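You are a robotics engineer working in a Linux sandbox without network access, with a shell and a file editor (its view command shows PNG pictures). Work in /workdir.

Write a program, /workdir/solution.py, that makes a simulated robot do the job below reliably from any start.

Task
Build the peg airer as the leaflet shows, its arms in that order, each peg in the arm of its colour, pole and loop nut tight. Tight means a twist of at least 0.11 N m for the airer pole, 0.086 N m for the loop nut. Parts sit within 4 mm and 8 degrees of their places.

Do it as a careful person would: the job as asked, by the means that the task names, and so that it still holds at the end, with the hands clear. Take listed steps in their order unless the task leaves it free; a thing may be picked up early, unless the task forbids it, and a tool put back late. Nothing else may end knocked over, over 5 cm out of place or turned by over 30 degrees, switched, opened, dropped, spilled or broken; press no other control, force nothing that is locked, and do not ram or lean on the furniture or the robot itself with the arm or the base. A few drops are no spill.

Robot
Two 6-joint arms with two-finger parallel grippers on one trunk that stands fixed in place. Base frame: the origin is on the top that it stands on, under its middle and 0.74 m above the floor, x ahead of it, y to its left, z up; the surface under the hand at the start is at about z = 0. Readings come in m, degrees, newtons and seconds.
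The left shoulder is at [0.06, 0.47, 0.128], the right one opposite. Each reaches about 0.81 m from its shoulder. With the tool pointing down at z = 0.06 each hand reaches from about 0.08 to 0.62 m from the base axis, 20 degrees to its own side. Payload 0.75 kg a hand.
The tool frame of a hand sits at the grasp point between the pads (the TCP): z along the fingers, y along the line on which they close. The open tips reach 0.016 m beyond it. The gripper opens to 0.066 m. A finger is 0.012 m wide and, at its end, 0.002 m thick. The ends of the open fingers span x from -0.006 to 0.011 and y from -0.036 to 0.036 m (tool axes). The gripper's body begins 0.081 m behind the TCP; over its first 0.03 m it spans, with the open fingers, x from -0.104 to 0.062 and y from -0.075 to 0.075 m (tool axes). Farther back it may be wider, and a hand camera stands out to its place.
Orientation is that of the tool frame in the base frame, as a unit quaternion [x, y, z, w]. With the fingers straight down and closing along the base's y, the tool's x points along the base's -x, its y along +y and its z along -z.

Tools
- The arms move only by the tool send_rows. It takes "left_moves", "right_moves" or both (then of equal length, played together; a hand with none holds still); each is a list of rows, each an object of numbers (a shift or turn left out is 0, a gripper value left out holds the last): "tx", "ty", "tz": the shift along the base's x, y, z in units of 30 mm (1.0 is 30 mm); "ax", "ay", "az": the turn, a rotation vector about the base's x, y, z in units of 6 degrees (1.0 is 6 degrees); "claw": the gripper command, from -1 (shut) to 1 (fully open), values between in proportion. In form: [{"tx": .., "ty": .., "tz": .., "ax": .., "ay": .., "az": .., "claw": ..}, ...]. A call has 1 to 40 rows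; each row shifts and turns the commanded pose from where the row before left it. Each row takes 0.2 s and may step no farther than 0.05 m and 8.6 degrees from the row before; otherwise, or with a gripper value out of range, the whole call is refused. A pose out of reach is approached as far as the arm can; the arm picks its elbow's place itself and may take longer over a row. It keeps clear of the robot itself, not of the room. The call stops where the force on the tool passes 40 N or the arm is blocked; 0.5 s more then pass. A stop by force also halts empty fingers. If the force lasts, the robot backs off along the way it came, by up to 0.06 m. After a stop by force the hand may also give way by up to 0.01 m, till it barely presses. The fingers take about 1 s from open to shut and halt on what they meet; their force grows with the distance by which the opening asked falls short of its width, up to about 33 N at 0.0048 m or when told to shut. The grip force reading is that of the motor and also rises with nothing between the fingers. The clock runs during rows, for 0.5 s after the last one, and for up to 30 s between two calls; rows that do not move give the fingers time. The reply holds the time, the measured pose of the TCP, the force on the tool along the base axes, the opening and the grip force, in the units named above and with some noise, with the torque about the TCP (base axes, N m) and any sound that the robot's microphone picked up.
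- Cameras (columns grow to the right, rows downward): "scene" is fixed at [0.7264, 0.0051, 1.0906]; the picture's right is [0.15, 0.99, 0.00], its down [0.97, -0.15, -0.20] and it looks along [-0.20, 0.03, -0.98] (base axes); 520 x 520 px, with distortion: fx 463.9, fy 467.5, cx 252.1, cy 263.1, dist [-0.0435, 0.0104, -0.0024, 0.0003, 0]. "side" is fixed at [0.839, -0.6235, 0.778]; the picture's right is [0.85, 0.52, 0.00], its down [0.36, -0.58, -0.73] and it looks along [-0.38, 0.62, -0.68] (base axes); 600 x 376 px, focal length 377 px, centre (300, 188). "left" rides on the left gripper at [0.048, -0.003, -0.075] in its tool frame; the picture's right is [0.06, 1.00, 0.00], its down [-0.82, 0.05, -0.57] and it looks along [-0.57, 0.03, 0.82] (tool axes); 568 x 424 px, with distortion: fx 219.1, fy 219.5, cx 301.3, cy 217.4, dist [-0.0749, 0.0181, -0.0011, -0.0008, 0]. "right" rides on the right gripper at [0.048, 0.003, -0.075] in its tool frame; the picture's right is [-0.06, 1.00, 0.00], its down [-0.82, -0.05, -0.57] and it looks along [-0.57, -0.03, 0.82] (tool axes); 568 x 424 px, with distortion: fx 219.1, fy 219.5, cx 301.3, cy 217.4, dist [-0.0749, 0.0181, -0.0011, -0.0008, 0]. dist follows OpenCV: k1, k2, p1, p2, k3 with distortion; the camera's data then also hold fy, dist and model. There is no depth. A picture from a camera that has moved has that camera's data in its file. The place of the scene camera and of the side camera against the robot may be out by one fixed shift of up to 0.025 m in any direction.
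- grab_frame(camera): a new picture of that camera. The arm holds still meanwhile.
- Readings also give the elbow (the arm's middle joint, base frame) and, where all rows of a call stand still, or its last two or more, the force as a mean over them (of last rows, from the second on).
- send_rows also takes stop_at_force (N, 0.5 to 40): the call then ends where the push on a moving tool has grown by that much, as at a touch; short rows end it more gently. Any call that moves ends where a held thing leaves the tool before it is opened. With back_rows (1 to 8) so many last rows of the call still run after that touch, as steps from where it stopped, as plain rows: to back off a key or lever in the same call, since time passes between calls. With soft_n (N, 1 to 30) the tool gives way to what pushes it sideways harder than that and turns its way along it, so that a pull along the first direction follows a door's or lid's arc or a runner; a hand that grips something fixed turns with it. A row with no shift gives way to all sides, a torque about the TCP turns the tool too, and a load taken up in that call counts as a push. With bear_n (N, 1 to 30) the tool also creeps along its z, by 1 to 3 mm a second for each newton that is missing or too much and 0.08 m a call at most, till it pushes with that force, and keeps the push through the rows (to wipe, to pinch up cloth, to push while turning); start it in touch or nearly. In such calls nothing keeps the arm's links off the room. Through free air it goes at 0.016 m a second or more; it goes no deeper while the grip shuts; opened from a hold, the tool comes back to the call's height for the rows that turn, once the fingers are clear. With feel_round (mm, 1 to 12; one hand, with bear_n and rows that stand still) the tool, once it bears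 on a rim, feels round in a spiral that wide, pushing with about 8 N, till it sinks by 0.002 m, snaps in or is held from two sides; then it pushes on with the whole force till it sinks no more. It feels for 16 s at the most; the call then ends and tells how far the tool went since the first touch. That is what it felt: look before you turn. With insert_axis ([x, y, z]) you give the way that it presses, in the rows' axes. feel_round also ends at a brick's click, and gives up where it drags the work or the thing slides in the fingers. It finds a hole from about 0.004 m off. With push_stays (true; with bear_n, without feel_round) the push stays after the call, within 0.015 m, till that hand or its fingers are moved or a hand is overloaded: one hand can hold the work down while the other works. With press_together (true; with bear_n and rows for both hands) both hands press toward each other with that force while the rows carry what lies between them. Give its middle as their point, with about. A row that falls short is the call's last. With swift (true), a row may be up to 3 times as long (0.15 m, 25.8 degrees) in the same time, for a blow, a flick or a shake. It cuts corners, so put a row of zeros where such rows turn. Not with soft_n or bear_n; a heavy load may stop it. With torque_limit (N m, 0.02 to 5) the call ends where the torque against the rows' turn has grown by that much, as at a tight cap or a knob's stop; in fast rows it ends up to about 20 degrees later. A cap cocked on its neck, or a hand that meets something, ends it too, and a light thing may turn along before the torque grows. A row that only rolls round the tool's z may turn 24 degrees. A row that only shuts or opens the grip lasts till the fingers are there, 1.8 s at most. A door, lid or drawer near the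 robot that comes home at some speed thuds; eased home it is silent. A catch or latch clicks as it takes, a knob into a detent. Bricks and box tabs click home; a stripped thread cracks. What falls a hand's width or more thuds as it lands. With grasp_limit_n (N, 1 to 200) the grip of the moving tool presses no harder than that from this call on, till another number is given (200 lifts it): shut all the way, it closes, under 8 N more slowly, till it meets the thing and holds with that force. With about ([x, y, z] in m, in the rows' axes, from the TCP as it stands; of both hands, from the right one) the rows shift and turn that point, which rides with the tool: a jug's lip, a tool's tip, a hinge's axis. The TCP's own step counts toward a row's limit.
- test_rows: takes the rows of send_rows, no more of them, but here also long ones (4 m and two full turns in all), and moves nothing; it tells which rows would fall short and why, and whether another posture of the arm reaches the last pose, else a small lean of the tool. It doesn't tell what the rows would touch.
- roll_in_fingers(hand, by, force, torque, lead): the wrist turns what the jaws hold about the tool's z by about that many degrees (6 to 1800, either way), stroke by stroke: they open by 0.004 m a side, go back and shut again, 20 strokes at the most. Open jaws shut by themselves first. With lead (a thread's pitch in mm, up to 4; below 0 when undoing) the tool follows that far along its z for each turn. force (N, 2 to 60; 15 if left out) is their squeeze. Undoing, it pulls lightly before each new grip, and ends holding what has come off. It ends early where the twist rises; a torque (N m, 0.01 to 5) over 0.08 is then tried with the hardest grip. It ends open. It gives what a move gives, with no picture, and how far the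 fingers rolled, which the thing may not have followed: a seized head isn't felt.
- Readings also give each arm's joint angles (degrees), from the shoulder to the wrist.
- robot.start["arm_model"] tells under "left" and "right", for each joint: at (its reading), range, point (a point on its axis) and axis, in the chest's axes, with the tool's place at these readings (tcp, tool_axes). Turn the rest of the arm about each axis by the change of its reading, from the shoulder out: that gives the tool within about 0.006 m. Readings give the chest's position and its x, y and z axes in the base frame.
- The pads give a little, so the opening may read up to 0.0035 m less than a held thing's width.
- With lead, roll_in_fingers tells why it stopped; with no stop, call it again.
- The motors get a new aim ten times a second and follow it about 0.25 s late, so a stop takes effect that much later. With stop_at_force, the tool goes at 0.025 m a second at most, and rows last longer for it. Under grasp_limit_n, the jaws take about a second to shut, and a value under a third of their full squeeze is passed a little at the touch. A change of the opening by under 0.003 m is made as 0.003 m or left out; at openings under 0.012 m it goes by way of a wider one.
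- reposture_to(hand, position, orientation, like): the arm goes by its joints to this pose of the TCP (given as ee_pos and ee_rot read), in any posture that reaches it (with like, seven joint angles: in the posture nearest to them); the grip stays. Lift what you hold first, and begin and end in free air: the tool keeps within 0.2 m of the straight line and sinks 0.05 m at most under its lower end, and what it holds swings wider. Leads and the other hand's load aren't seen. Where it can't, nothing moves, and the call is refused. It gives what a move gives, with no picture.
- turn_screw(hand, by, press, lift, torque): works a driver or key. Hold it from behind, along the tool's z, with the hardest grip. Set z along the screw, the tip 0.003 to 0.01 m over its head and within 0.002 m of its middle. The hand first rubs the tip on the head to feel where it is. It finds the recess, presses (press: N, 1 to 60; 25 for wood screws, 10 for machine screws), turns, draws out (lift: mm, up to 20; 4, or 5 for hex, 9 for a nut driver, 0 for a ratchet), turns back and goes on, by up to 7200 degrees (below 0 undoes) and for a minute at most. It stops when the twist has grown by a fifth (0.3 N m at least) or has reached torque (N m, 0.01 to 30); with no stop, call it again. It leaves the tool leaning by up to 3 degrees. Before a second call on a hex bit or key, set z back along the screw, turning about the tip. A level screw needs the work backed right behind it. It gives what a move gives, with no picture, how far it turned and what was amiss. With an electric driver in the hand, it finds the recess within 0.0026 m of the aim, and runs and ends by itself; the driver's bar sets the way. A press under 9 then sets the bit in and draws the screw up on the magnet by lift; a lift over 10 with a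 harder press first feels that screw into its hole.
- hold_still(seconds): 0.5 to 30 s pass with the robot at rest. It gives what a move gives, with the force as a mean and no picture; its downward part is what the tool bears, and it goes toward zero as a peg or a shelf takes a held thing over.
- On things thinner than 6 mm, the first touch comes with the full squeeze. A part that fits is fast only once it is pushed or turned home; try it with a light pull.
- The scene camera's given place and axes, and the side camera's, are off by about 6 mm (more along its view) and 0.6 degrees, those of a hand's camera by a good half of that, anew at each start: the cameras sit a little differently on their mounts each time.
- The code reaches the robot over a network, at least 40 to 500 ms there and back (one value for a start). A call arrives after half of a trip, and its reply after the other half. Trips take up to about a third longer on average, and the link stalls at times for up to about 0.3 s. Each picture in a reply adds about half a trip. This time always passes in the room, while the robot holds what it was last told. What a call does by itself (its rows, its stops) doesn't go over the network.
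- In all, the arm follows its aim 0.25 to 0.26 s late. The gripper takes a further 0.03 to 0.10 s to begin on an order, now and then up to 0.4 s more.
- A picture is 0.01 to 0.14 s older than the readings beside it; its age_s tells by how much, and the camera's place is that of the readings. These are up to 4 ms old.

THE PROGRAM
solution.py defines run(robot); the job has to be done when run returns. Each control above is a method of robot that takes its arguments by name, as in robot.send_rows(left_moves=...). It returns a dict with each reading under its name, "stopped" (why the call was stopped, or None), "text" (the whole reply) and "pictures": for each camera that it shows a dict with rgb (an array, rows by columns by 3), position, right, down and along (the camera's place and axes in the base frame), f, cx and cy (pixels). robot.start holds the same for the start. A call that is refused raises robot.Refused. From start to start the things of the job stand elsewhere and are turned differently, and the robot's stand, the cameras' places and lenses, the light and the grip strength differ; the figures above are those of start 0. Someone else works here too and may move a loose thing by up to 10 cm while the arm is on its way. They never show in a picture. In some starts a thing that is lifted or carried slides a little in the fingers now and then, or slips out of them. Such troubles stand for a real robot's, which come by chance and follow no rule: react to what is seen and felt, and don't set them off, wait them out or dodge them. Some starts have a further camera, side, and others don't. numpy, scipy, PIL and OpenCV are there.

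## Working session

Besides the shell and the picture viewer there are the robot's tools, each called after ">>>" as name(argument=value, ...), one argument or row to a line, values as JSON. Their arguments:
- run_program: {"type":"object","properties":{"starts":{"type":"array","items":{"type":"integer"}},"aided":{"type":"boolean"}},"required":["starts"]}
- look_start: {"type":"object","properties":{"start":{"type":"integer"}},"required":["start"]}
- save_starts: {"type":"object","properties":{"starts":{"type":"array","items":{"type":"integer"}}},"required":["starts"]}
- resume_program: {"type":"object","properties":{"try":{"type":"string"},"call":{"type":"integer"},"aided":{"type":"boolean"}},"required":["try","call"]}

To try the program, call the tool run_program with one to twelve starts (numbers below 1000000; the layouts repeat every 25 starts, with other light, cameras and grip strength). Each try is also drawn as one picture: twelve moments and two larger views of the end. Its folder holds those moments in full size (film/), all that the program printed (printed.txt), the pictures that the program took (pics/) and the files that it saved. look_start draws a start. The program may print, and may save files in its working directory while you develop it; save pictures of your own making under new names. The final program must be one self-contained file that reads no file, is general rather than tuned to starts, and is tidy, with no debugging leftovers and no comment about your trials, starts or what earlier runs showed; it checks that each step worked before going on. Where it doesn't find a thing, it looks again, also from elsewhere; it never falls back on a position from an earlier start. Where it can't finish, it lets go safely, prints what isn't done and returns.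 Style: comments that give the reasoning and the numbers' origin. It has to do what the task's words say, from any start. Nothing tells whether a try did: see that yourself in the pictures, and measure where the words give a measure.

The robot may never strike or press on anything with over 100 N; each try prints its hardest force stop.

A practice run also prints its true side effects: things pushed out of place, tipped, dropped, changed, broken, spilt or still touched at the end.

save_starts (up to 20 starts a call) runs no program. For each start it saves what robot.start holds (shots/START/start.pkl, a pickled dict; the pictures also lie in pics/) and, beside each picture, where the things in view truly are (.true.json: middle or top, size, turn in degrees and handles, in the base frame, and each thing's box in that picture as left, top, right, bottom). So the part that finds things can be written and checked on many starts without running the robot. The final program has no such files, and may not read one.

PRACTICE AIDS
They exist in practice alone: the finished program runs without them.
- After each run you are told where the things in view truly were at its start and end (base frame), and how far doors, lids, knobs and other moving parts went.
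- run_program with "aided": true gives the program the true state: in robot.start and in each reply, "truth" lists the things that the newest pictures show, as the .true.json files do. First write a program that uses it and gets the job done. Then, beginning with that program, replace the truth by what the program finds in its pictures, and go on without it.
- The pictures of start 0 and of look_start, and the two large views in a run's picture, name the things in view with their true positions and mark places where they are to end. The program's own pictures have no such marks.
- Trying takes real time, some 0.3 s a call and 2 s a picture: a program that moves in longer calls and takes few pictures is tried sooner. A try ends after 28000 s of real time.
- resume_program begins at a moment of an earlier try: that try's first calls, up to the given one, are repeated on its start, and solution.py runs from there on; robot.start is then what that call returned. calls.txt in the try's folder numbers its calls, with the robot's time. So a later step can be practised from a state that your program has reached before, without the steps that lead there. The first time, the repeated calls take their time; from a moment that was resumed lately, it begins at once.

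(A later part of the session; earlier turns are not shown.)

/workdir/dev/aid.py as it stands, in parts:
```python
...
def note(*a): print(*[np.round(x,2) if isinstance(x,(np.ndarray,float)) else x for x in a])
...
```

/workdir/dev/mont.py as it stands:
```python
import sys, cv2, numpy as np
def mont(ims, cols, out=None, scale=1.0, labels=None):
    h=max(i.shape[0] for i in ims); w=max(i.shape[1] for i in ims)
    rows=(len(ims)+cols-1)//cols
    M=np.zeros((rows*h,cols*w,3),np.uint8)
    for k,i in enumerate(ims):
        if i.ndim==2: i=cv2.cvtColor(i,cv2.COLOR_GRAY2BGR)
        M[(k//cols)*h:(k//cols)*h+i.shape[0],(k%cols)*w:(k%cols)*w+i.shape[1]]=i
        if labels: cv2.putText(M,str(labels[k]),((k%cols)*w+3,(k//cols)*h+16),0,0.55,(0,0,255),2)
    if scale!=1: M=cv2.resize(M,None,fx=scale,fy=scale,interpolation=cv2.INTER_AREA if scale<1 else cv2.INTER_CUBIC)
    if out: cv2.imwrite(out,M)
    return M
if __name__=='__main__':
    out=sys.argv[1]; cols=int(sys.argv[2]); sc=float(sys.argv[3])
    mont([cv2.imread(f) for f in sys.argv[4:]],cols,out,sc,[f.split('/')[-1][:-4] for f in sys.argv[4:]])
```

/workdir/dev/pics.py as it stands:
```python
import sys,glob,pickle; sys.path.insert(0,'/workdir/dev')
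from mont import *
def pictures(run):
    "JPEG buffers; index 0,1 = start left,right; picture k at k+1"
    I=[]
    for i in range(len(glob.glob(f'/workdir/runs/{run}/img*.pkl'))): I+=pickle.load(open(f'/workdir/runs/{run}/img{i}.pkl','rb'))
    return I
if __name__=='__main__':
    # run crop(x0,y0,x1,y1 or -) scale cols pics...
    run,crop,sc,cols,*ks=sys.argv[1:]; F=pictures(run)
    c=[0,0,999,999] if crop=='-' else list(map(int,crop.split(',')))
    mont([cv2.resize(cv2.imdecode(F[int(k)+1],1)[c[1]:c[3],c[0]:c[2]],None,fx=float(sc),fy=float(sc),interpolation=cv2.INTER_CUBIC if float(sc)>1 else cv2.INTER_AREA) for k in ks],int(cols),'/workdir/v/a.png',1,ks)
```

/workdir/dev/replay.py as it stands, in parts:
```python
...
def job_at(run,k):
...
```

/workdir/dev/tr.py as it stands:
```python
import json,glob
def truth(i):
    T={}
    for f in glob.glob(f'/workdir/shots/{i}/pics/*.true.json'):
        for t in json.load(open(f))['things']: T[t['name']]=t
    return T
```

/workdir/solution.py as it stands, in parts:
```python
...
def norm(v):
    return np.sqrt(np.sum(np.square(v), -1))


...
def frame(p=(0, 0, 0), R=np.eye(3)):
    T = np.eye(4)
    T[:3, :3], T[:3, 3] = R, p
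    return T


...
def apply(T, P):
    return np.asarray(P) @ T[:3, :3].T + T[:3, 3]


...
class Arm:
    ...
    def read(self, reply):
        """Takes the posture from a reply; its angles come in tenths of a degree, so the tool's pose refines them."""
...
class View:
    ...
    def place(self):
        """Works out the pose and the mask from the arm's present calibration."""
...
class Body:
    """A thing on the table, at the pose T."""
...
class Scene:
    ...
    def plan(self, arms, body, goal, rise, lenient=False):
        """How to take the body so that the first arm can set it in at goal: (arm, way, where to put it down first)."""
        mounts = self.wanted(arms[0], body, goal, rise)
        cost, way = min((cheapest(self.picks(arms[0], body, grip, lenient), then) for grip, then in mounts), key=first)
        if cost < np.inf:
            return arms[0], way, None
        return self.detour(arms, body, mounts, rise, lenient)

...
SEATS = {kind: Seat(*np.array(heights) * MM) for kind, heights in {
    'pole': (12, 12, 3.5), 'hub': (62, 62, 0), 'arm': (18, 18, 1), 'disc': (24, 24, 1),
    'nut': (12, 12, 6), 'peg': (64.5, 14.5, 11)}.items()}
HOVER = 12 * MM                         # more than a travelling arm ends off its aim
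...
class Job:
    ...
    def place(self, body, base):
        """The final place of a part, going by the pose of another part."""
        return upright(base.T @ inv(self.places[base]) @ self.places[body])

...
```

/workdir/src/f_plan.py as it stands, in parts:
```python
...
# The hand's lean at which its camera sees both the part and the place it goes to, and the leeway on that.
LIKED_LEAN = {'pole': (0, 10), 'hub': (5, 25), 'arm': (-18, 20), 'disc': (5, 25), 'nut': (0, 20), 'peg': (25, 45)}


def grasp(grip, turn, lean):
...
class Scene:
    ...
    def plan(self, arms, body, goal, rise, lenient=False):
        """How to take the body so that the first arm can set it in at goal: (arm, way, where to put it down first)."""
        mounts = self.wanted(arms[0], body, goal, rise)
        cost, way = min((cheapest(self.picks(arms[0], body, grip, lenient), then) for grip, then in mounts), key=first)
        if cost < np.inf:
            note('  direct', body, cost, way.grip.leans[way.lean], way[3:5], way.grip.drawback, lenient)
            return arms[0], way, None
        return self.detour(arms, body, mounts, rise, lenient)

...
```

```bash
cd /workdir; grep -h "direct.* peg" runs/04[1-9]*/log.txt runs/05*/log.txt | awk '{print $8}' | sort -n | uniq -c | awk '{printf "%s:%s ",$2,$1}'; echo; grep "direct.* peg" runs/04[8-9]*/log.txt runs/05*/log.txt | awk '$8<-53' | cut -c6-120; grep "via.* peg" runs/04[8-9]*/log.txt runs/05*/log.txt | cut -c6-130; cat dev/replay.py | head -30; head -12 dev/off.py
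```

```text
-72:1 -56:1 -40:1 0:31 8:3 16:123 24:22 32:2 40:50 48:179 56:14 64:10 72:13 80:3 88:1 
048_start2/log.txt:1231 c704 p91 direct red peg 13.27 -72 (0.005, True) 0 False
050_start608/log.txt:1024 c677 p97 direct blue peg 13.58 -56 (0.008, False) 0 False
048_start2/log.txt:113 c52 p24 via green peg [405. 318.7 9.5] 1.0 9.81 16 0.03 0 False
048_start2/log.txt:191 c79 p28 via yellow peg [406.3 276.6 9.6] 1.0 11.23 16 0.03 0 False
048_start418/log.txt:659 c232 p89 via green peg [406.3 393.4 9.5] 1.0 8.89 24 0.03 0 False
048_start418/log.txt:737 c265 p92 via pink peg [520. 398.1 11. ] 0.09 9.23 -56 0.03 0 False
048_start503/log.txt:101 c52 p24 via yellow peg [428.4 401.6 9.5] 1.0 8.71 16 0.03 0 False
048_start503/log.txt:175 c83 p28 via pink peg [427.3 273.7 9.7] 1.0 9.07 16 0.03 0 False
048_start511/log.txt:100 c52 p24 via red peg [406.4 403.3 9.5] 1.0 8.21 16 0.03 0 False
048_start511/log.txt:1163 c775 p108 via pink peg [580. 341.9 11. ] 0.09 10.38 -88 0.03 0.0 False
048_start520/log.txt:105 c52 p24 via red peg [318.1 260. 7. ] 0.09 6.74 72 0.03 0 False
048_start523/log.txt:117 c52 p24 via yellow peg [393.6 267.4 9.5] 1.0 8.86 16 0.03 0 False
048_start539/log.txt:1054 c645 p86 via yellow peg [540. 361.9 11. ] 0.09 15.61 136 0.03 0 False
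048_start551/log.txt:109 c52 p24 via green peg [442.2 304.5 9.5] 1.0 10.01 24 0.03 0 False
048_start551/log.txt:183 c81 p28 via yellow peg [435.4 390.6 9.5] 1.0 10.08 16 0.03 0 False
048_start551/log.txt:244 c113 p32 via blue peg [440.3 343.4 9.6] 1.0 13.79 16 0.03 0 False
048_start9/log.txt:106 c52 p24 via red peg [423.1 398.8 9.5] 1.0 8.4 16 0.03 0 False
048_start9/log.txt:179 c82 p28 via green peg [320. 361.9 7. ] 0.09 13.45 -80 0.01 0 False
049_start109/log.txt:102 c52 p24 via red peg [422.8 398.4 9.5] 1.0 8.45 16 0.03 0 False
049_start109/log.txt:170 c80 p28 via green peg [320. 361.9 7. ] 0.09 12.92 -72 0.01 0 False
049_start117/log.txt:101 c52 p24 via pink peg [428.2 275.8 9.5] 1.0 9.0 16 0.03 0 False
049_start117/log.txt:186 c91 p28 via yellow peg [428.5 404.8 9.6] 1.0 8.59 16 0.03 0 False
050_start600/log.txt:107 c52 p24 via yellow peg [414.2 359.7 9.5] 1.0 10.26 16 0.03 0 False
050_start600/log.txt:178 c80 p28 via blue peg [358.1 340. 7. ] 0.09 12.03 64 0.03 0 False
050_start600/log.txt:1664 c894 p139 via blue peg [414.2 404.2 10.3] 1.0 10.53 80 0.03 0 False
050_start601/log.txt:106 c52 p24 via green peg [442.6 305.3 9.5] 1.0 9.97 24 0.03 0 False
050_start601/log.txt:177 c80 p28 via yellow peg [435.8 391.5 9.6] 1.0 10.18 16 0.03 0 False
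050_start601/log.txt:239 c112 p32 via blue peg [438.9 343.9 9.7] 1.0 13.73 16 0.03 0 False
050_start602/log.txt:97 c52 p24 via green peg [404.8 318.9 9.5] 1.0 9.84 16 0.03 0 False
050_start602/log.txt:169 c82 p28 via yellow peg [407. 276.4 9.6] 1.0 11.21 16 0.03 0 False
050_start602/log.txt:1033 c699 p93 via red peg [540. 341.9 11. ] 0.09 15.23 -64 0.01 0 False
050_start603/log.txt:105 c52 p24 via yellow peg [427.8 402.6 9.5] 1.0 8.74 16 0.03 0 False
050_start603/log.txt:181 c83 p28 via pink peg [426.5 275.2 9.6] 1.0 9.08 16 0.03 0 False
050_start604/log.txt:114 c52 p24 via red peg [407.4 403.7 9.5] 1.0 9.11 16 0.03 0 False
050_start605/log.txt:112 c52 p24 via blue peg [451.6 400. 9.5] 1.0 8.92 16 0.03 0 False
050_start605/log.txt:186 c82 p28 via red peg [446.9 315.9 9.7] 1.0 9.11 16 0.03 0 False
050_start606/log.txt:104 c52 p24 via red peg [407.9 350.8 9.5] 1.0 8.61 40 0.03 0 False
050_start606/log.txt:174 c80 p28 via yellow peg [313. 319.1 7. ] 0.09 8.16 -32 0.03 0 False
050_start606/log.txt:231 c102 p30 via blue peg [409.9 264.6 9.6] 1.0 9.54 16 0.03 0 False
050_start609/log.txt:103 c52 p24 via red peg [422.6 398.6 9.5] 1.0 8.4 16 0.03 0 False
050_start609/log.txt:173 c82 p28 via green peg [320. 361.9 7. ] 0.09 11.53 56 0.01 0 False
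050_start611/log.txt:102 c52 p24 via red peg [406.1 403. 9.5] 1.0 8.2 16 0.03 0 False
050_start611/log.txt:1230 c791 p113 via pink peg [480.9 287. 11. ] 0.09 10.73 -88 0.03 0.0 False
051_start612/log.txt:111 c52 p24 via green peg [406.4 272.3 9.5] 1.0 8.76 16 0.03 0 False
051_start613/log.txt:106 c52 p24 via pink peg [438.8 406.8 9.5] 1.0 8.29 16 0.03 0 False
051_start614/log.txt:942 c633 p86 via yellow peg [540. 361.9 11. ] 0.09 12.24 120 0.01 0 False
051_start614/log.txt:986 c642 p87 via yellow peg [540. 361.9 11. ] 0.09 14.92 120 0.01 0 False
051_start614/log.txt:1031 c655 p88 via yellow peg [540. 361.9 11. ] 0.09 17.99 120 0.01 0 False
051_start614/log.txt:1073 c664 p89 via yellow peg [540. 361.9 11. ] 0.09 20.84 120 0.01 0 False
051_start614/log.txt:1115 c673 p90 via yellow peg [540. 361.9 11. ] 0.09 16.92 136 0.03 0 False
051_start615/log.txt:101 c52 p24 via yellow peg [432. 339.9 9.5] 1.0 9.81 16 0.03 0 False
051_start616/log.txt:1170 c751 p100 via green peg [527. 280.9 11. ] 0.09 12.85 112 0.03 0 False
051_start617/log.txt:98 c52 p24 via pink peg [428. 276.7 9.5] 1.0 9.2 16 0.03 0 False
051_start617/log.txt:1000 c633 p83 via red peg [560. 381.9 11. ] 0.09 13.43 -120 0.03 0 False
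051_start617/log.txt:1065 c657 p85 via red peg [560. 381.9 11. ] 0.09 11.17 -88 0.03 0 False
051_start617/log.txt:1386 c796 p113 via green peg [540. 321.9 11. ] 0.09 10.8 128 0.03 0 False
051_start619/log.txt:108 c52 p24 via red peg [415.4 455.8 9.5] 1.0 8.9 16 0.03 0 False
051_start619/log.txt:238 c115 p32 via red peg [260.9 433. 7. ] 0.09 21.31 64 0.01 0 True
051_start619/log.txt:291 c126 p33 via red peg [422.6 458.6 9.6] 1.0 11.72 0 0.03 0 False
051_start619/log.txt:330 c129 p34 via red peg [422.6 458.6 9.6] 1.0 12.63 0 0.03 0 True
051_start620/log.txt:106 c52 p24 via red peg [318.1 260. 7. ] 0.09 6.7 72 0.03 0 False
051_start621/log.txt:106 c52 p24 via yellow peg [371.4 363.9 9.5] 1.0 10.39 16 0.03 0 False
051_start621/log.txt:175 c79 p28 via green peg [368.8 236.3 9.7] 1.0 12.37 24 0.03 0 False
051_start621/log.txt:1344 c810 p114 via pink peg [520. 301.9 11. ] 0.09 9.33 -88 0.03 0 False
051_start621/log.txt:1380 c812 p115 via pink peg [520. 301.9 11. ] 0.09 9.25 -80 0.03 0 False
051_start622/log.txt:113 c52 p24 via green peg [434.3 404.6 9.5] 1.0 8.49 16 0.03 0 False
051_start622/log.txt:189 c80 p28 via pink peg [320. 361.9 7. ] 0.09 10.08 64 0.03 0 False
051_start623/log.txt:101 c52 p24 via yellow peg [395.1 267.9 9.5] 1.0 8.87 16 0.03 0 False
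052_start625/log.txt:104 c52 p24 via yellow peg [412.5 359.2 9.5] 1.0 10.11 16 0.03 0 False
052_start625/log.txt:171 c77 p27 via blue peg [358.1 340. 7. ] 0.09 11.14 64 0.03 0 False
052_start625/log.txt:1315 c794 p106 via blue peg [560. 341.9 11. ] 0.09 8.73 -80 0.03 0 False
052_start626/log.txt:109 c52 p24 via green peg [442.6 305.7 9.5] 1.0 9.97 24 0.03 0 False
052_start626/log.txt:177 c74 p27 via yellow peg [434.8 392.3 9.8] 1.0 10.28 16 0.03 0 False
052_start626/log.txt:235 c101 p30 via blue peg [438.6 349. 9.8] 1.0 13.7 8 0.03 0 False
052_start627/log.txt:111 c52 p24 via green peg [404.7 319.1 9.5] 1.0 9.81 16 0.03 0 False
052_start627/log.txt:185 c76 p27 via yellow peg [406. 276.8 9.9] 1.0 11.11 16 0.03 0 False
052_start627/log.txt:1503 c846 p114 via red peg [560. 341.9 11. ] 0.09 13.74 -72 0.01 0 False
052_start628/log.txt:128 c52 p24 via yellow peg [427.9 402. 9.5] 1.0 8.75 16 0.03 0 False
052_start628/log.txt:210 c77 p27 via pink peg [426. 274.4 9.5] 1.0 9.1 16 0.03 0 False
052_start630/log.txt:99 c52 p24 via blue peg [452.9 400. 9.5] 1.0 8.86 16 0.03 0 False
052_start630/log.txt:162 c75 p27 via red peg [446.1 315.9 9.6] 1.0 9.07 16 0.03 0 False
052_start631/log.txt:104 c52 p24 via red peg [408.2 351. 9.5] 1.0 8.61 40 0.03 0 False
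052_start631/log.txt:172 c76 p27 via yellow peg [313. 319.1 7. ] 0.09 8.15 -32 0.03 0 False
052_start631/log.txt:227 c96 p29 via blue peg [408.7 265.1 9.5] 1.0 9.52 16 0.03 0 False
052_start638/log.txt:108 c52 p24 via pink peg [438.4 406.8 9.5] 1.0 8.35 16 0.03 0 False
052_start638/log.txt:1326 c786 p108 via blue peg [340. 361.9 7. ] 0.09 12.54 96 0.01 0 False
052_start638/log.txt:1373 c795 p109 via blue peg [340. 361.9 7. ] 0.09 13.35 -80 0.03 0 False
052_start638/log.txt:1449 c808 p114 via blue peg [360. 361.9 7. ] 0.09 12.06 -56 0.03 0 False
052_start642/log.txt:99 c52 p24 via pink peg [428.3 276.8 9.5] 1.0 9.14 16 0.03 0 False
052_start642/log.txt:1193 c763 p102 via red peg [600. 361.9 11. ] 0.09 13.91 -120 0.03 0 False
052_start642/log.txt:1311 c820 p109 via green peg [580. 321.9 11. ] 0.09 11.25 128 0.03 0 False
052_start644/log.txt:119 c52 p24 via red peg [415.9 454.1 9.5] 1.0 8.96 16 0.03 0 False
052_start646/log.txt:99 c52 p24 via yellow peg [370.9 363.5 9.5] 1.0 10.38 16 0.03 0 False
052_start646/log.txt:163 c77 p27 via green peg [368.2 235.6 9.6] 1.0 12.31 24 0.03 0 False
052_start646/log.txt:1180 c775 p107 via pink peg [520. 301.9 11. ] 0.09 9.2 -80 0.03 0 False
052_start646/log.txt:1217 c777 p108 via pink peg [520. 301.9 11. ] 0.09 9.19 -88 0.03 0 False
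055_start661/log.txt:114 c52 p24 via red peg [406.2 402.9 9.5] 1.0 8.2 16 0.03 0 False
055_start661/log.txt:1343 c766 p104 via pink peg [560. 341.9 11. ] 0.09 11.09 -88 0.03 0.0 False
055_start662/log.txt:99 c52 p24 via green peg [406.1 272.3 9.5] 1.0 8.77 16 0.03 0 False
055_start666/log.txt:1270 c826 p112 via green peg [487. 320.9 11. ] 0.09 10.06 120 0.03 0 False
055_start698/log.txt:98 c52 p24 via yellow peg [393.7 267.5 9.5] 1.0 8.85 16 0.03 0 False
056_start655/log.txt:102 c52 p24 via blue peg [451.9 400.4 9.5] 1.0 8.88 16 0.03 0 False
056_start655/log.txt:168 c76 p27 via red peg [446.4 315.5 9.6] 1.0 9.08 16 0.03 0 False
056_start662/log.txt:99 c52 p24 via green peg [405.8 272.2 9.5] 1.0 8.77 16 0.03 0 False
056_start678/log.txt:120 c52 p24 via yellow peg [428.4 401.7 9.5] 1.0 8.77 16 0.03 0 False
056_start678/log.txt:201 c80 p27 via pink peg [426.7 274.2 9.4] 1.0 9.13 16 0.03 0 False
exec(open('/workdir/dev/off.py').read())
from pics import pictures
def trace(run):
    "per call: dict(n,name,q,aim,T(nominal),rows,reply)"
    f,R=pickle.load(open(f'runs/{run}/rec.pkl','rb'))[:2]
    A={n:Arm(None,n,f) for n in ('left','right')}; C={n:a.nominal(a.q) for n,a in A.items()}; out=[None]
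    for n,k,r in R:
        name=k.get('hand') or k.get('camera') or ('left' if 'left_moves' in k else 'right'); a=A[name]; rows=k.get(name+'_moves',[])
        if n=='reposture_to': C[name]=frame(k['position'],Rotation.from_quat(k['orientation']).as_matrix())
        for w in rows:
            g=lambda *s:np.array([w.get(x,0) for x in s]); C[name]=frame(C[name][:3,3]+g('tx','ty','tz')*.03,Rotation.from_rotvec(g('ax','ay','az')*6*DEG).as_matrix()@C[name][:3,:3])
        if n!='grab_frame': a.read(r)
        out.append(dict(n=n,name=name,q=a.q,aim=a.joints(C[name],.6058),T=a.nominal(a.q),rows=rows,r=r,w=a.width))
    return out
def show(O,i,j):
    for k in range(i,j+1):
        o=O[k]
        if o['n']=='grab_frame': print(k,'pic'); continue
        print(k,f"{o['r']['clock']:.1f}",len(o['rows']),((o['T']-O[j]['T'])[:3,3]/MM).round(1),'dq',(o['q']-O[j]['q']).round(2)[:5],'aim-q',None if o['aim'] is None else (o['aim']-o['q']).round(2)[:5],round(o['w']/MM,1))
    print('q',O[j]['q'].round())
def views_of(run):
    "all views of a recorded run (index = picture number), with truth in the robot's calibrated frame"
    f,R=pickle.load(open(f'runs/{run}/rec.pkl','rb'))[:2]; F=pictures(run); rd=lambda b:cv2.imdecode(b,1)[:,:,::-1]
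    A={n:Arm(None,n,f) for n in ('left','right')}
    for i,n in enumerate(A): View(A[n],dict(f['pictures'][n],rgb=rd(F[i])))
    V=[None]
    for c,(n,k,r) in enumerate(R):
        name=k.get('hand') or k.get('camera') or ('left' if 'left_moves' in k else 'right')
        if n=='grab_frame':
            v=View(A[name],dict(r['pictures'][name],rgb=rd(F[len(V)+1]))); v.truth={t['name']:t for t in r.get('truth',())}; v.call=c+1; v.k=len(V); V.append(v)
import os; os.environ['OMP_NUM_THREADS']=os.environ['OPENBLAS_NUM_THREADS']='1'
import sys,glob,time,json,itertools; sys.path.insert(0,'/workdir/dev'); os.chdir('/workdir')
for _f in sorted(glob.glob('src/*.py'))+['dev/aid.py']: exec(compile(open(_f).read(),_f,'exec'))
from mont import mont
import tr
SC=np.r_[[MM]*3,[DEG]*8,[MM]*3,[DEG]*3]
def survey_runs(): return sorted([d[5:-8] for d in glob.glob('runs/02[7-9]_*/log.pkl')],key=lambda d:int(d.split('start')[1]))
def load(run):
    S,L=pickle.load(open(f'runs/{run}/log.pkl','rb')); A={n:Arm(None,n,S) for n in ('left','right')}; V=[]; T={t['name']:t for t in S['truth']}
    rd=lambda f:cv2.imread(f)[:,:,::-1]
    for n in A: View(A[n],dict(S['pictures'][n],rgb=rd(f'runs/{run}/pics/000_{n}.png')))
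    F=[f for f in sorted(glob.glob(f'runs/{run}/pics/*.png')) if '000_' not in f.split('/')[-1]]
```

```bash
cd /workdir && diff /tmp/final_v16.py solution.py; cat > /tmp/t79.py <<'E'
exec(open('/workdir/dev/replay.py').read())
note_fit=lambda *a:0; note=print; spy=lambda *a:0
run,k,i=sys.argv[1],int(sys.argv[2]),int(sys.argv[3])
J,v=job_at(run,k); S=J.scene; b=J.pegs[i]
S.table=Delaunay(np.concatenate([apply(t.T,t.points) for t in S.things]+[[a.shoulder for a in J.arms]])[:,:2])
S.canopy=Body('canopy',None,frame(J.foot.T[:3,3])); J.left.other,J.right.other=J.right,J.left
goal=J.place(b,J.mates[b]); t=time.time(); p=S.plan(J.arms,b,goal,SEATS['peg'].clear+HOVER) or S.plan(J.arms,b,goal,SEATS['peg'].clear+HOVER,True)
print(run,b,b.T[2,2].round(2),bool(p),round(time.time()-t), norm(apply(b.T-goal,Z*.025)[:2]))
E
(timeout 50 python3 /tmp/t79.py 048_start2 91 0 & timeout 50 python3 /tmp/t79.py 050_start608 97 3; wait) 2>&1 | tail
```

```text
1355c1355,1357
<             return ((leans - liked) / within) ** 2 + 6 * (body.kind == 'peg') * (abs(leans + 33) < 20)
---
>             # From -56 degrees on, the ring is outside the picture until the clip has passed it.
>             hidden = np.where(leans > -56, 6 * (abs(leans + 33) < 20), np.inf) if body.kind == 'peg' else 0
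>             return ((leans - liked) / within) ** 2 + hidden
1975c1977
<         views, guess = [], base.T
---
>         views, guess, lead = [], base.T, Z * (clear - rim)
1980a1983,1986
>             # A clip is within 5 mm of a ring's middle or over 18 mm from it; then a correction would push the bar.
>             if base.kind == 'arm' and views[1:] and norm(apply(arm.load.T - goal, lead / 2)[:2]) > 14 * MM:
>                 self.foot.strayed = True
>                 raise Trouble(f'the {arm.load} is beside its ring')
1987d1992
<         lead = Z * (clear - rim)
2258a2264,2265
>             # Should the fingers miss the head, the peg may have fallen, and the airer has to be looked over.
>             self.foot.strayed = True
2259a2267
>             self.foot.strayed = False
  direct blue peg 7.590922305422277 72 (0.008, False) 0 False
050_start608 blue peg 0.11 True 2 0.4746332157858287
```

```bash
cd /workdir && cat > /tmp/e9.py <<'E'
def rep(f,a,b):
    s=open(f).read(); assert s.count(a)==1,(f,a); open(f,'w').write(s.replace(a,b))
rep('src/f_plan.py','6 * (abs(leans + 33) < 20), np.inf) if','6 * (abs(leans + 33) < 20), BLIND) if')
rep('src/f_plan.py','''        if cost < np.inf:
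            note('  direct',''','''        if cost < (np.inf if lenient else BLIND):
            note('  direct',''')
rep('src/f_plan.py',"""'nut': (0, 20), 'peg': (25, 45)}
""","""'nut': (0, 20), 'peg': (25, 45)}
BLIND = 1000    # the cost of a lean at which it does not; more than all other costs together, so it is a last resort
""")
E
python3 /tmp/e9.py && python3 dev/final.py && python3 -c "import solution" && timeout 20 python3 /tmp/t79.py 050_start608 97 3; grep -n BLIND solution.py
```

```text
2402 lines; long: []
  direct blue peg 7.590922305422277 72 (0.008, False) 0 False
050_start608 blue peg 0.11 True 2 0.4746332157858287
1130:BLIND = 1000    # the cost of a lean at which it does not; more than all other costs together, so it is a last resort
1357:            hidden = np.where(leans > -56, 6 * (abs(leans + 33) < 20), BLIND) if body.kind == 'peg' else 0
1371:        if cost < (np.inf if lenient else BLIND):
```

>>> run_program(
  starts=[712,713,722,723,724,728,734],
)

```text
start 712: the program ran to its end; ended at 2240 s after 1068 calls; force stops 0; side effects: none; picture: runs/058_start712/film.png
truly, at the start (base frame, m): airer foot middle [0.475, 0.002, 0.016], turned 98.0 degrees; airer hub middle [0.498, 0.26, 0.023], turned 90.0 degrees; red airer arm middle [0.582, -0.32, 0.022], turned 82.0 degrees; red swivel peg middle [0.63, 0.185, 0.038], turned 67.0 degrees; yellow airer arm middle [0.448, -0.301, 0.022], turned 82.0 degrees; yellow swivel peg middle [0.579, 0.472, 0.038], turned -60.0 degrees; green airer arm middle [0.537, -0.314, 0.022], turned 82.0 degrees; green swivel peg middle [0.445, 0.17, 0.038], turned 105.0 degrees; blue airer arm middle [0.404, -0.294, 0.022], turned 82.0 degrees; blue swivel peg middle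 [0.415, 0.479, 0.038], turned 98.0 degrees; pink airer arm middle [0.493, -0.307, 0.022], turned 82.0 degrees; pink swivel peg middle [0.581, 0.173, 0.038], turned -150.0 degrees; clamp disc middle [0.58, 0.26, 0.01], turned 90.0 degrees; airer pole middle [0.495, 0.39, 0.08], turned 90.0 degrees; loop nut middle [0.58, 0.38, 0.029], turned 90.0 degrees; airer leaflet middle [0.176, 0.02, 0.133], turned 89.0 degrees
truly, at the end (base frame, m): airer foot middle [0.39, 0.055, 0.016], turned 100.0 degrees; airer hub middle [0.391, 0.055, 0.129], turned -75.0 degrees; red airer arm middle [0.475, 0.024, 0.132], turned -20.0 degrees; red swivel peg middle [0.531, 0.003, 0.123], turned 93.0 degrees; yellow airer arm middle [0.446, 0.126, 0.132], turned 52.0 degrees; yellow swivel peg middle [0.483, 0.173, 0.122], turned -56.0 degrees; green airer arm middle [0.34, 0.13, 0.132], turned 124.0 degrees; green swivel peg middle [0.306, 0.179, 0.122], turned 22.0 degrees; blue airer arm middle [0.304, 0.032, 0.132], turned -165.0 degrees; blue swivel peg middle [0.245, 0.016, 0.122], turned -46.0 degrees; pink airer arm middle [0.386, -0.035, 0.132], turned -93.0 degrees; pink swivel peg middle [0.383, -0.095, 0.122], turned -90.0 degrees; clamp disc middle [0.39, 0.055, 0.154], turned -76.0 degrees; airer pole middle [0.39, 0.055, 0.096], turned 9.0 degrees; loop nut middle [0.39, 0.055, 0.185], turned -32.0 degrees; airer parts tray middle [0.424, 0.299, 0.037], turned 102.0 degrees
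The white pole is screwed down with 0.27 N m.
The white nut is screwed down with 0.30 N m.

start 713: the program ran to its end; ended at 1815 s after 968 calls; force stops 0; side effects: none; picture: runs/058_start713/film.png
truly, at the start (base frame, m): airer foot middle [0.472, 0.005, 0.016], turned 115.0 degrees; airer hub middle [0.516, 0.253, 0.023], turned 84.0 degrees; red airer arm middle [0.566, -0.306, 0.022], turned 93.0 degrees; red swivel peg middle [0.661, 0.386, 0.017], turned -42.0 degrees; yellow airer arm middle [0.431, -0.312, 0.022], turned 93.0 degrees; yellow swivel peg middle [0.675, 0.277, 0.038], turned 22.0 degrees; green airer arm middle [0.521, -0.308, 0.022], turned 93.0 degrees; green swivel peg middle [0.325, 0.438, 0.038], turned 157.0 degrees; blue airer arm middle [0.386, -0.314, 0.022], turned 93.0 degrees; blue swivel peg middle [0.484, 0.434, 0.017], turned 16.0 degrees; pink airer arm middle [0.476, -0.31, 0.022], turned 93.0 degrees; pink swivel peg middle [0.377, 0.21, 0.038], turned -43.0 degrees; clamp disc middle [0.597, 0.244, 0.01], turned 84.0 degrees; airer pole middle [0.527, 0.383, 0.08], turned 84.0 degrees; loop nut middle [0.611, 0.363, 0.029], turned 84.0 degrees; airer leaflet middle [0.181, 0.029, 0.133], turned 91.0 degrees
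truly, at the end (base frame, m): airer foot middle [0.394, 0.058, 0.016], turned 116.0 degrees; airer hub middle [0.394, 0.058, 0.129], turned 142.0 degrees; red airer arm middle [0.478, 0.026, 0.132], turned -21.0 degrees; red swivel peg middle [0.535, 0.005, 0.122], turned 12.0 degrees; yellow airer arm middle [0.449, 0.129, 0.132], turned 52.0 degrees; yellow swivel peg middle [0.486, 0.176, 0.122], turned 63.0 degrees; green airer arm middle [0.344, 0.132, 0.132], turned 124.0 degrees; green swivel peg middle [0.311, 0.182, 0.122], turned 146.0 degrees; blue airer arm middle [0.307, 0.034, 0.132], turned -165.0 degrees; blue swivel peg middle [0.249, 0.018, 0.122], turned -20.0 degrees; pink airer arm middle [0.391, -0.032, 0.132], turned -92.0 degrees; pink swivel peg middle [0.388, -0.092, 0.122], turned -12.0 degrees; clamp disc middle [0.394, 0.057, 0.154], turned 56.0 degrees; airer pole middle [0.394, 0.058, 0.096], turned -12.0 degrees; loop nut middle [0.394, 0.058, 0.185], turned 5.0 degrees; airer arm tray middle [0.488, -0.313, 0.012], turned 93.0 degrees
The white pole is screwed down with 0.29 N m.
The white nut is screwed down with 0.32 N m.

start 722: the program ran to its end; ended at 1753 s after 1055 calls; force stops 0; side effects: none; picture: runs/058_start722/film.png
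truly, at the start (base frame, m): airer foot middle [0.488, -0.021, 0.016], turned 67.0 degrees; airer hub middle [0.51, 0.249, 0.023], turned 84.0 degrees; red airer arm middle [0.575, -0.352, 0.022], turned 82.0 degrees; red swivel peg middle [0.373, 0.237, 0.038], turned -74.0 degrees; yellow airer arm middle [0.441, -0.333, 0.022], turned 82.0 degrees; yellow swivel peg middle [0.377, 0.341, 0.038], turned -44.0 degrees; green airer arm middle [0.53, -0.346, 0.022], turned 82.0 degrees; green swivel peg middle [0.343, 0.174, 0.038], turned 52.0 degrees; blue airer arm middle [0.396, -0.327, 0.022], turned 82.0 degrees; blue swivel peg middle [0.558, 0.437, 0.038], turned 120.0 degrees; pink airer arm middle [0.485, -0.34, 0.022], turned 82.0 degrees; pink swivel peg middle [0.593, 0.172, 0.016], turned -36.0 degrees; clamp disc middle [0.592, 0.241, 0.01], turned 84.0 degrees; airer pole middle [0.52, 0.379, 0.08], turned 84.0 degrees; loop nut middle [0.604, 0.36, 0.029], turned 84.0 degrees; airer leaflet middle [0.177, 0.03, 0.133], turned 95.0 degrees
truly, at the end (base frame, m): airer foot middle [0.388, 0.055, 0.016], turned 80.0 degrees; airer hub middle [0.388, 0.055, 0.129], turned 141.0 degrees; red airer arm middle [0.471, 0.021, 0.132], turned -22.0 degrees; red swivel peg middle [0.527, -0.002, 0.122], turned -58.0 degrees; yellow airer arm middle [0.446, 0.125, 0.132], turned 50.0 degrees; yellow swivel peg middle [0.484, 0.171, 0.122], turned -65.0 degrees; green airer arm middle [0.34, 0.13, 0.132], turned 122.0 degrees; green swivel peg middle [0.308, 0.181, 0.122], turned -29.0 degrees; blue airer arm middle [0.301, 0.031, 0.132], turned -164.0 degrees; blue swivel peg middle [0.243, 0.015, 0.123], turned -25.0 degrees; pink airer arm middle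 [0.383, -0.035, 0.132], turned -93.0 degrees; pink swivel peg middle [0.38, -0.095, 0.122], turned -98.0 degrees; clamp disc middle [0.389, 0.054, 0.154], turned 99.0 degrees; airer pole middle [0.388, 0.055, 0.096], turned 61.0 degrees; loop nut middle [0.388, 0.055, 0.185], turned -164.0 degrees; airer arm tray middle [0.497, -0.345, 0.012], turned 82.0 degrees
The white pole is screwed down with 0.38 N m.
The white nut is screwed down with 0.27 N m.

start 723: the program ran to its end; ended at 1840 s after 988 calls; force stops 0; side effects: none; picture: runs/058_start723/film.png
truly, at the start (base frame, m): airer foot middle [0.464, -0.042, 0.016], turned 73.0 degrees; airer hub middle [0.485, 0.253, 0.023], turned 92.0 degrees; red airer arm middle [0.589, -0.304, 0.022], turned 84.0 degrees; red swivel peg middle [0.629, 0.152, 0.038], turned 157.0 degrees; yellow airer arm middle [0.455, -0.29, 0.022], turned 84.0 degrees; yellow swivel peg middle [0.319, 0.192, 0.038], turned -110.0 degrees; green airer arm middle [0.544, -0.299, 0.022], turned 84.0 degrees; green swivel peg middle [0.669, 0.224, 0.038], turned -38.0 degrees; blue airer arm middle [0.41, -0.286, 0.022], turned 84.0 degrees; blue swivel peg middle [0.339, 0.444, 0.038], turned -91.0 degrees; pink airer arm middle [0.5, -0.295, 0.022], turned 84.0 degrees; pink swivel peg middle [0.434, 0.446, 0.017], turned -78.0 degrees; clamp disc middle [0.567, 0.257, 0.01], turned 92.0 degrees; airer pole middle [0.477, 0.383, 0.08], turned 92.0 degrees; loop nut middle [0.562, 0.377, 0.029], turned 92.0 degrees; airer leaflet middle [0.171, 0.035, 0.133], turned 86.0 degrees
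truly, at the end (base frame, m): airer foot middle [0.384, 0.05, 0.016], turned 73.0 degrees; airer hub middle [0.385, 0.05, 0.129], turned -101.0 degrees; red airer arm middle [0.446, -0.016, 0.132], turned -47.0 degrees; red swivel peg middle [0.486, -0.061, 0.122], turned 156.0 degrees; yellow airer arm middle [0.467, 0.086, 0.132], turned 24.0 degrees; yellow swivel peg middle [0.522, 0.11, 0.122], turned -53.0 degrees; green airer arm middle [0.375, 0.139, 0.132], turned 96.0 degrees; green swivel peg middle [0.369, 0.199, 0.122], turned -62.0 degrees; blue airer arm middle [0.297, 0.068, 0.132], turned 168.0 degrees; blue swivel peg middle [0.238, 0.08, 0.122], turned 159.0 degrees; pink airer arm middle [0.339, -0.028, 0.132], turned -120.0 degrees; pink swivel peg middle [0.309, -0.08, 0.122], turned -63.0 degrees; clamp disc middle [0.384, 0.049, 0.154], turned 0.0 degrees; airer pole middle [0.384, 0.05, 0.096], turned 95.0 degrees; loop nut middle [0.384, 0.05, 0.185], turned 6.0 degrees; airer parts tray middle [0.493, 0.315, 0.037], turned 92.0 degrees
The white pole is screwed down with 0.29 N m.
The white nut is screwed down with 0.31 N m.

start 724: the program ran to its end; ended at 1607 s after 944 calls; force stops 0; side effects: none; picture: runs/058_start724/film.png
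truly, at the start (base frame, m): airer foot middle [0.463, -0.027, 0.016], turned 97.0 degrees; airer hub middle [0.471, 0.254, 0.023], turned 92.0 degrees; red airer arm middle [0.579, -0.286, 0.022], turned 98.0 degrees; red swivel peg middle [0.667, 0.29, 0.038], turned -66.0 degrees; yellow airer arm middle [0.445, -0.305, 0.022], turned 98.0 degrees; yellow swivel peg middle [0.531, 0.445, 0.038], turned 57.0 degrees; green airer arm middle [0.534, -0.292, 0.022], turned 98.0 degrees; green swivel peg middle [0.331, 0.426, 0.038], turned -4.0 degrees; blue airer arm middle [0.4, -0.312, 0.022], turned 98.0 degrees; blue swivel peg middle [0.596, 0.368, 0.017], turned 54.0 degrees; pink airer arm middle [0.49, -0.299, 0.022], turned 98.0 degrees; pink swivel peg middle [0.539, 0.186, 0.038], turned -98.0 degrees; clamp disc middle [0.554, 0.257, 0.01], turned 92.0 degrees; airer pole middle [0.464, 0.384, 0.08], turned 92.0 degrees; loop nut middle [0.55, 0.377, 0.029], turned 92.0 degrees; airer leaflet middle [0.191, 0.051, 0.133], turned 96.0 degrees
truly, at the end (base frame, m): airer foot middle [0.403, 0.069, 0.016], turned 89.0 degrees; airer hub middle [0.403, 0.069, 0.129], turned 124.0 degrees; red airer arm middle [0.474, 0.014, 0.132], turned -38.0 degrees; red swivel peg middle [0.521, -0.024, 0.122], turned -140.0 degrees; yellow airer arm middle [0.478, 0.118, 0.132], turned 33.0 degrees; yellow swivel peg middle [0.529, 0.151, 0.122], turned 42.0 degrees; green airer arm middle [0.38, 0.156, 0.132], turned 105.0 degrees; green swivel peg middle [0.364, 0.215, 0.123], turned -42.0 degrees; blue airer arm middle [0.313, 0.074, 0.132], turned 177.0 degrees; blue swivel peg middle [0.252, 0.077, 0.123], turned -10.0 degrees; pink airer arm middle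 [0.37, -0.015, 0.132], turned -111.0 degrees; pink swivel peg middle [0.349, -0.071, 0.122], turned -40.0 degrees; clamp disc middle [0.403, 0.068, 0.154], turned 136.0 degrees; airer pole middle [0.403, 0.069, 0.096], turned -27.0 degrees; loop nut middle [0.403, 0.069, 0.185], turned 10.0 degrees; airer parts tray middle [0.478, 0.315, 0.037], turned 92.0 degrees
The white pole is screwed down with 0.30 N m.
The white nut is screwed down with 0.42 N m.

start 728: the program ran to its end; ended at 1700 s after 977 calls; force stops 0; side effects: none; picture: runs/058_start728/film.png
truly, at the start (base frame, m): airer foot middle [0.455, -0.002, 0.016], turned 80.0 degrees; airer hub middle [0.519, 0.255, 0.023], turned 89.0 degrees; red airer arm middle [0.585, -0.368, 0.022], turned 76.0 degrees; red swivel peg middle [0.659, 0.366, 0.017], turned -40.0 degrees; yellow airer arm middle [0.454, -0.336, 0.022], turned 76.0 degrees; yellow swivel peg middle [0.485, 0.191, 0.038], turned 2.0 degrees; green airer arm middle [0.541, -0.357, 0.022], turned 76.0 degrees; green swivel peg middle [0.323, 0.408, 0.038], turned 21.0 degrees; blue airer arm middle [0.41, -0.326, 0.022], turned 76.0 degrees; blue swivel peg middle [0.673, 0.201, 0.038], turned -80.0 degrees; pink airer arm middle [0.498, -0.347, 0.022], turned 76.0 degrees; pink swivel peg middle [0.443, 0.146, 0.038], turned -97.0 degrees; clamp disc middle [0.601, 0.254, 0.01], turned 89.0 degrees; airer pole middle [0.519, 0.385, 0.08], turned 89.0 degrees; loop nut middle [0.603, 0.373, 0.029], turned 89.0 degrees; airer leaflet middle [0.19, 0.048, 0.133], turned 89.0 degrees
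truly, at the end (base frame, m): airer foot middle [0.398, 0.062, 0.016], turned 84.0 degrees; airer hub middle [0.399, 0.061, 0.129], turned -79.0 degrees; red airer arm middle [0.48, 0.023, 0.132], turned -25.0 degrees; red swivel peg middle [0.535, -0.002, 0.122], turned 28.0 degrees; yellow airer arm middle [0.46, 0.127, 0.132], turned 47.0 degrees; yellow swivel peg middle [0.501, 0.171, 0.122], turned -178.0 degrees; green airer arm middle [0.355, 0.139, 0.132], turned 119.0 degrees; green swivel peg middle [0.325, 0.192, 0.122], turned -16.0 degrees; blue airer arm middle [0.31, 0.044, 0.132], turned -169.0 degrees; blue swivel peg middle [0.25, 0.032, 0.123], turned -165.0 degrees; pink airer arm middle [0.387, -0.028, 0.132], turned -97.0 degrees; pink swivel peg middle [0.379, -0.088, 0.122], turned 12.0 degrees; clamp disc middle [0.398, 0.061, 0.154], turned 96.0 degrees; airer pole middle [0.398, 0.062, 0.096], turned 98.0 degrees; loop nut middle [0.398, 0.062, 0.185], turned 93.0 degrees; airer arm tray middle [0.508, -0.353, 0.012], turned 76.0 degrees
The white pole is screwed down with 0.31 N m.
The white nut is screwed down with 0.32 N m.

start 734: the program ran to its end; ended at 1909 s after 995 calls; force stops 0; side effects: none; picture: runs/058_start734/film.png
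truly, at the start (base frame, m): airer foot middle [0.445, 0.025, 0.016], turned 120.0 degrees; airer hub middle [0.52, 0.258, 0.023], turned 95.0 degrees; red airer arm middle [0.59, -0.293, 0.022], turned 89.0 degrees; red swivel peg middle [0.487, 0.179, 0.038], turned 48.0 degrees; yellow airer arm middle [0.455, -0.29, 0.022], turned 89.0 degrees; yellow swivel peg middle [0.356, 0.245, 0.038], turned 168.0 degrees; green airer arm middle [0.545, -0.292, 0.022], turned 89.0 degrees; green swivel peg middle [0.451, 0.126, 0.01], turned -44.0 degrees; blue airer arm middle [0.41, -0.289, 0.022], turned 89.0 degrees; blue swivel peg middle [0.657, 0.139, 0.038], turned -165.0 degrees; pink airer arm middle [0.5, -0.291, 0.022], turned 89.0 degrees; pink swivel peg middle [0.349, 0.305, 0.038], turned -88.0 degrees; clamp disc middle [0.602, 0.266, 0.01], turned 95.0 degrees; airer pole middle [0.505, 0.388, 0.08], turned 95.0 degrees; loop nut middle [0.591, 0.385, 0.029], turned 95.0 degrees; airer leaflet middle [0.194, -0.039, 0.133], turned 88.0 degrees
truly, at the end (base frame, m): airer foot middle [0.417, 0.082, 0.016], turned 118.0 degrees; airer hub middle [0.417, 0.082, 0.129], turned 136.0 degrees; red airer arm middle [0.497, 0.042, 0.132], turned -27.0 degrees; red swivel peg middle [0.551, 0.014, 0.122], turned 146.0 degrees; yellow airer arm middle [0.481, 0.146, 0.132], turned 45.0 degrees; yellow swivel peg middle [0.524, 0.188, 0.122], turned -98.0 degrees; green airer arm middle [0.376, 0.162, 0.132], turned 117.0 degrees; green swivel peg middle [0.349, 0.216, 0.122], turned 2.0 degrees; blue airer arm middle [0.328, 0.067, 0.132], turned -170.0 degrees; blue swivel peg middle [0.269, 0.057, 0.122], turned 158.0 degrees; pink airer arm middle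 [0.404, -0.007, 0.132], turned -98.0 degrees; pink swivel peg middle [0.396, -0.066, 0.122], turned -77.0 degrees; clamp disc middle [0.417, 0.082, 0.154], turned 106.0 degrees; airer pole middle [0.417, 0.082, 0.096], turned 144.0 degrees; loop nut middle [0.417, 0.082, 0.185], turned 41.0 degrees; airer parts tray middle [0.526, 0.319, 0.037], turned 95.0 degrees
The white pole is screwed down with 0.22 N m.
The white nut is screwed down with 0.27 N m.
```

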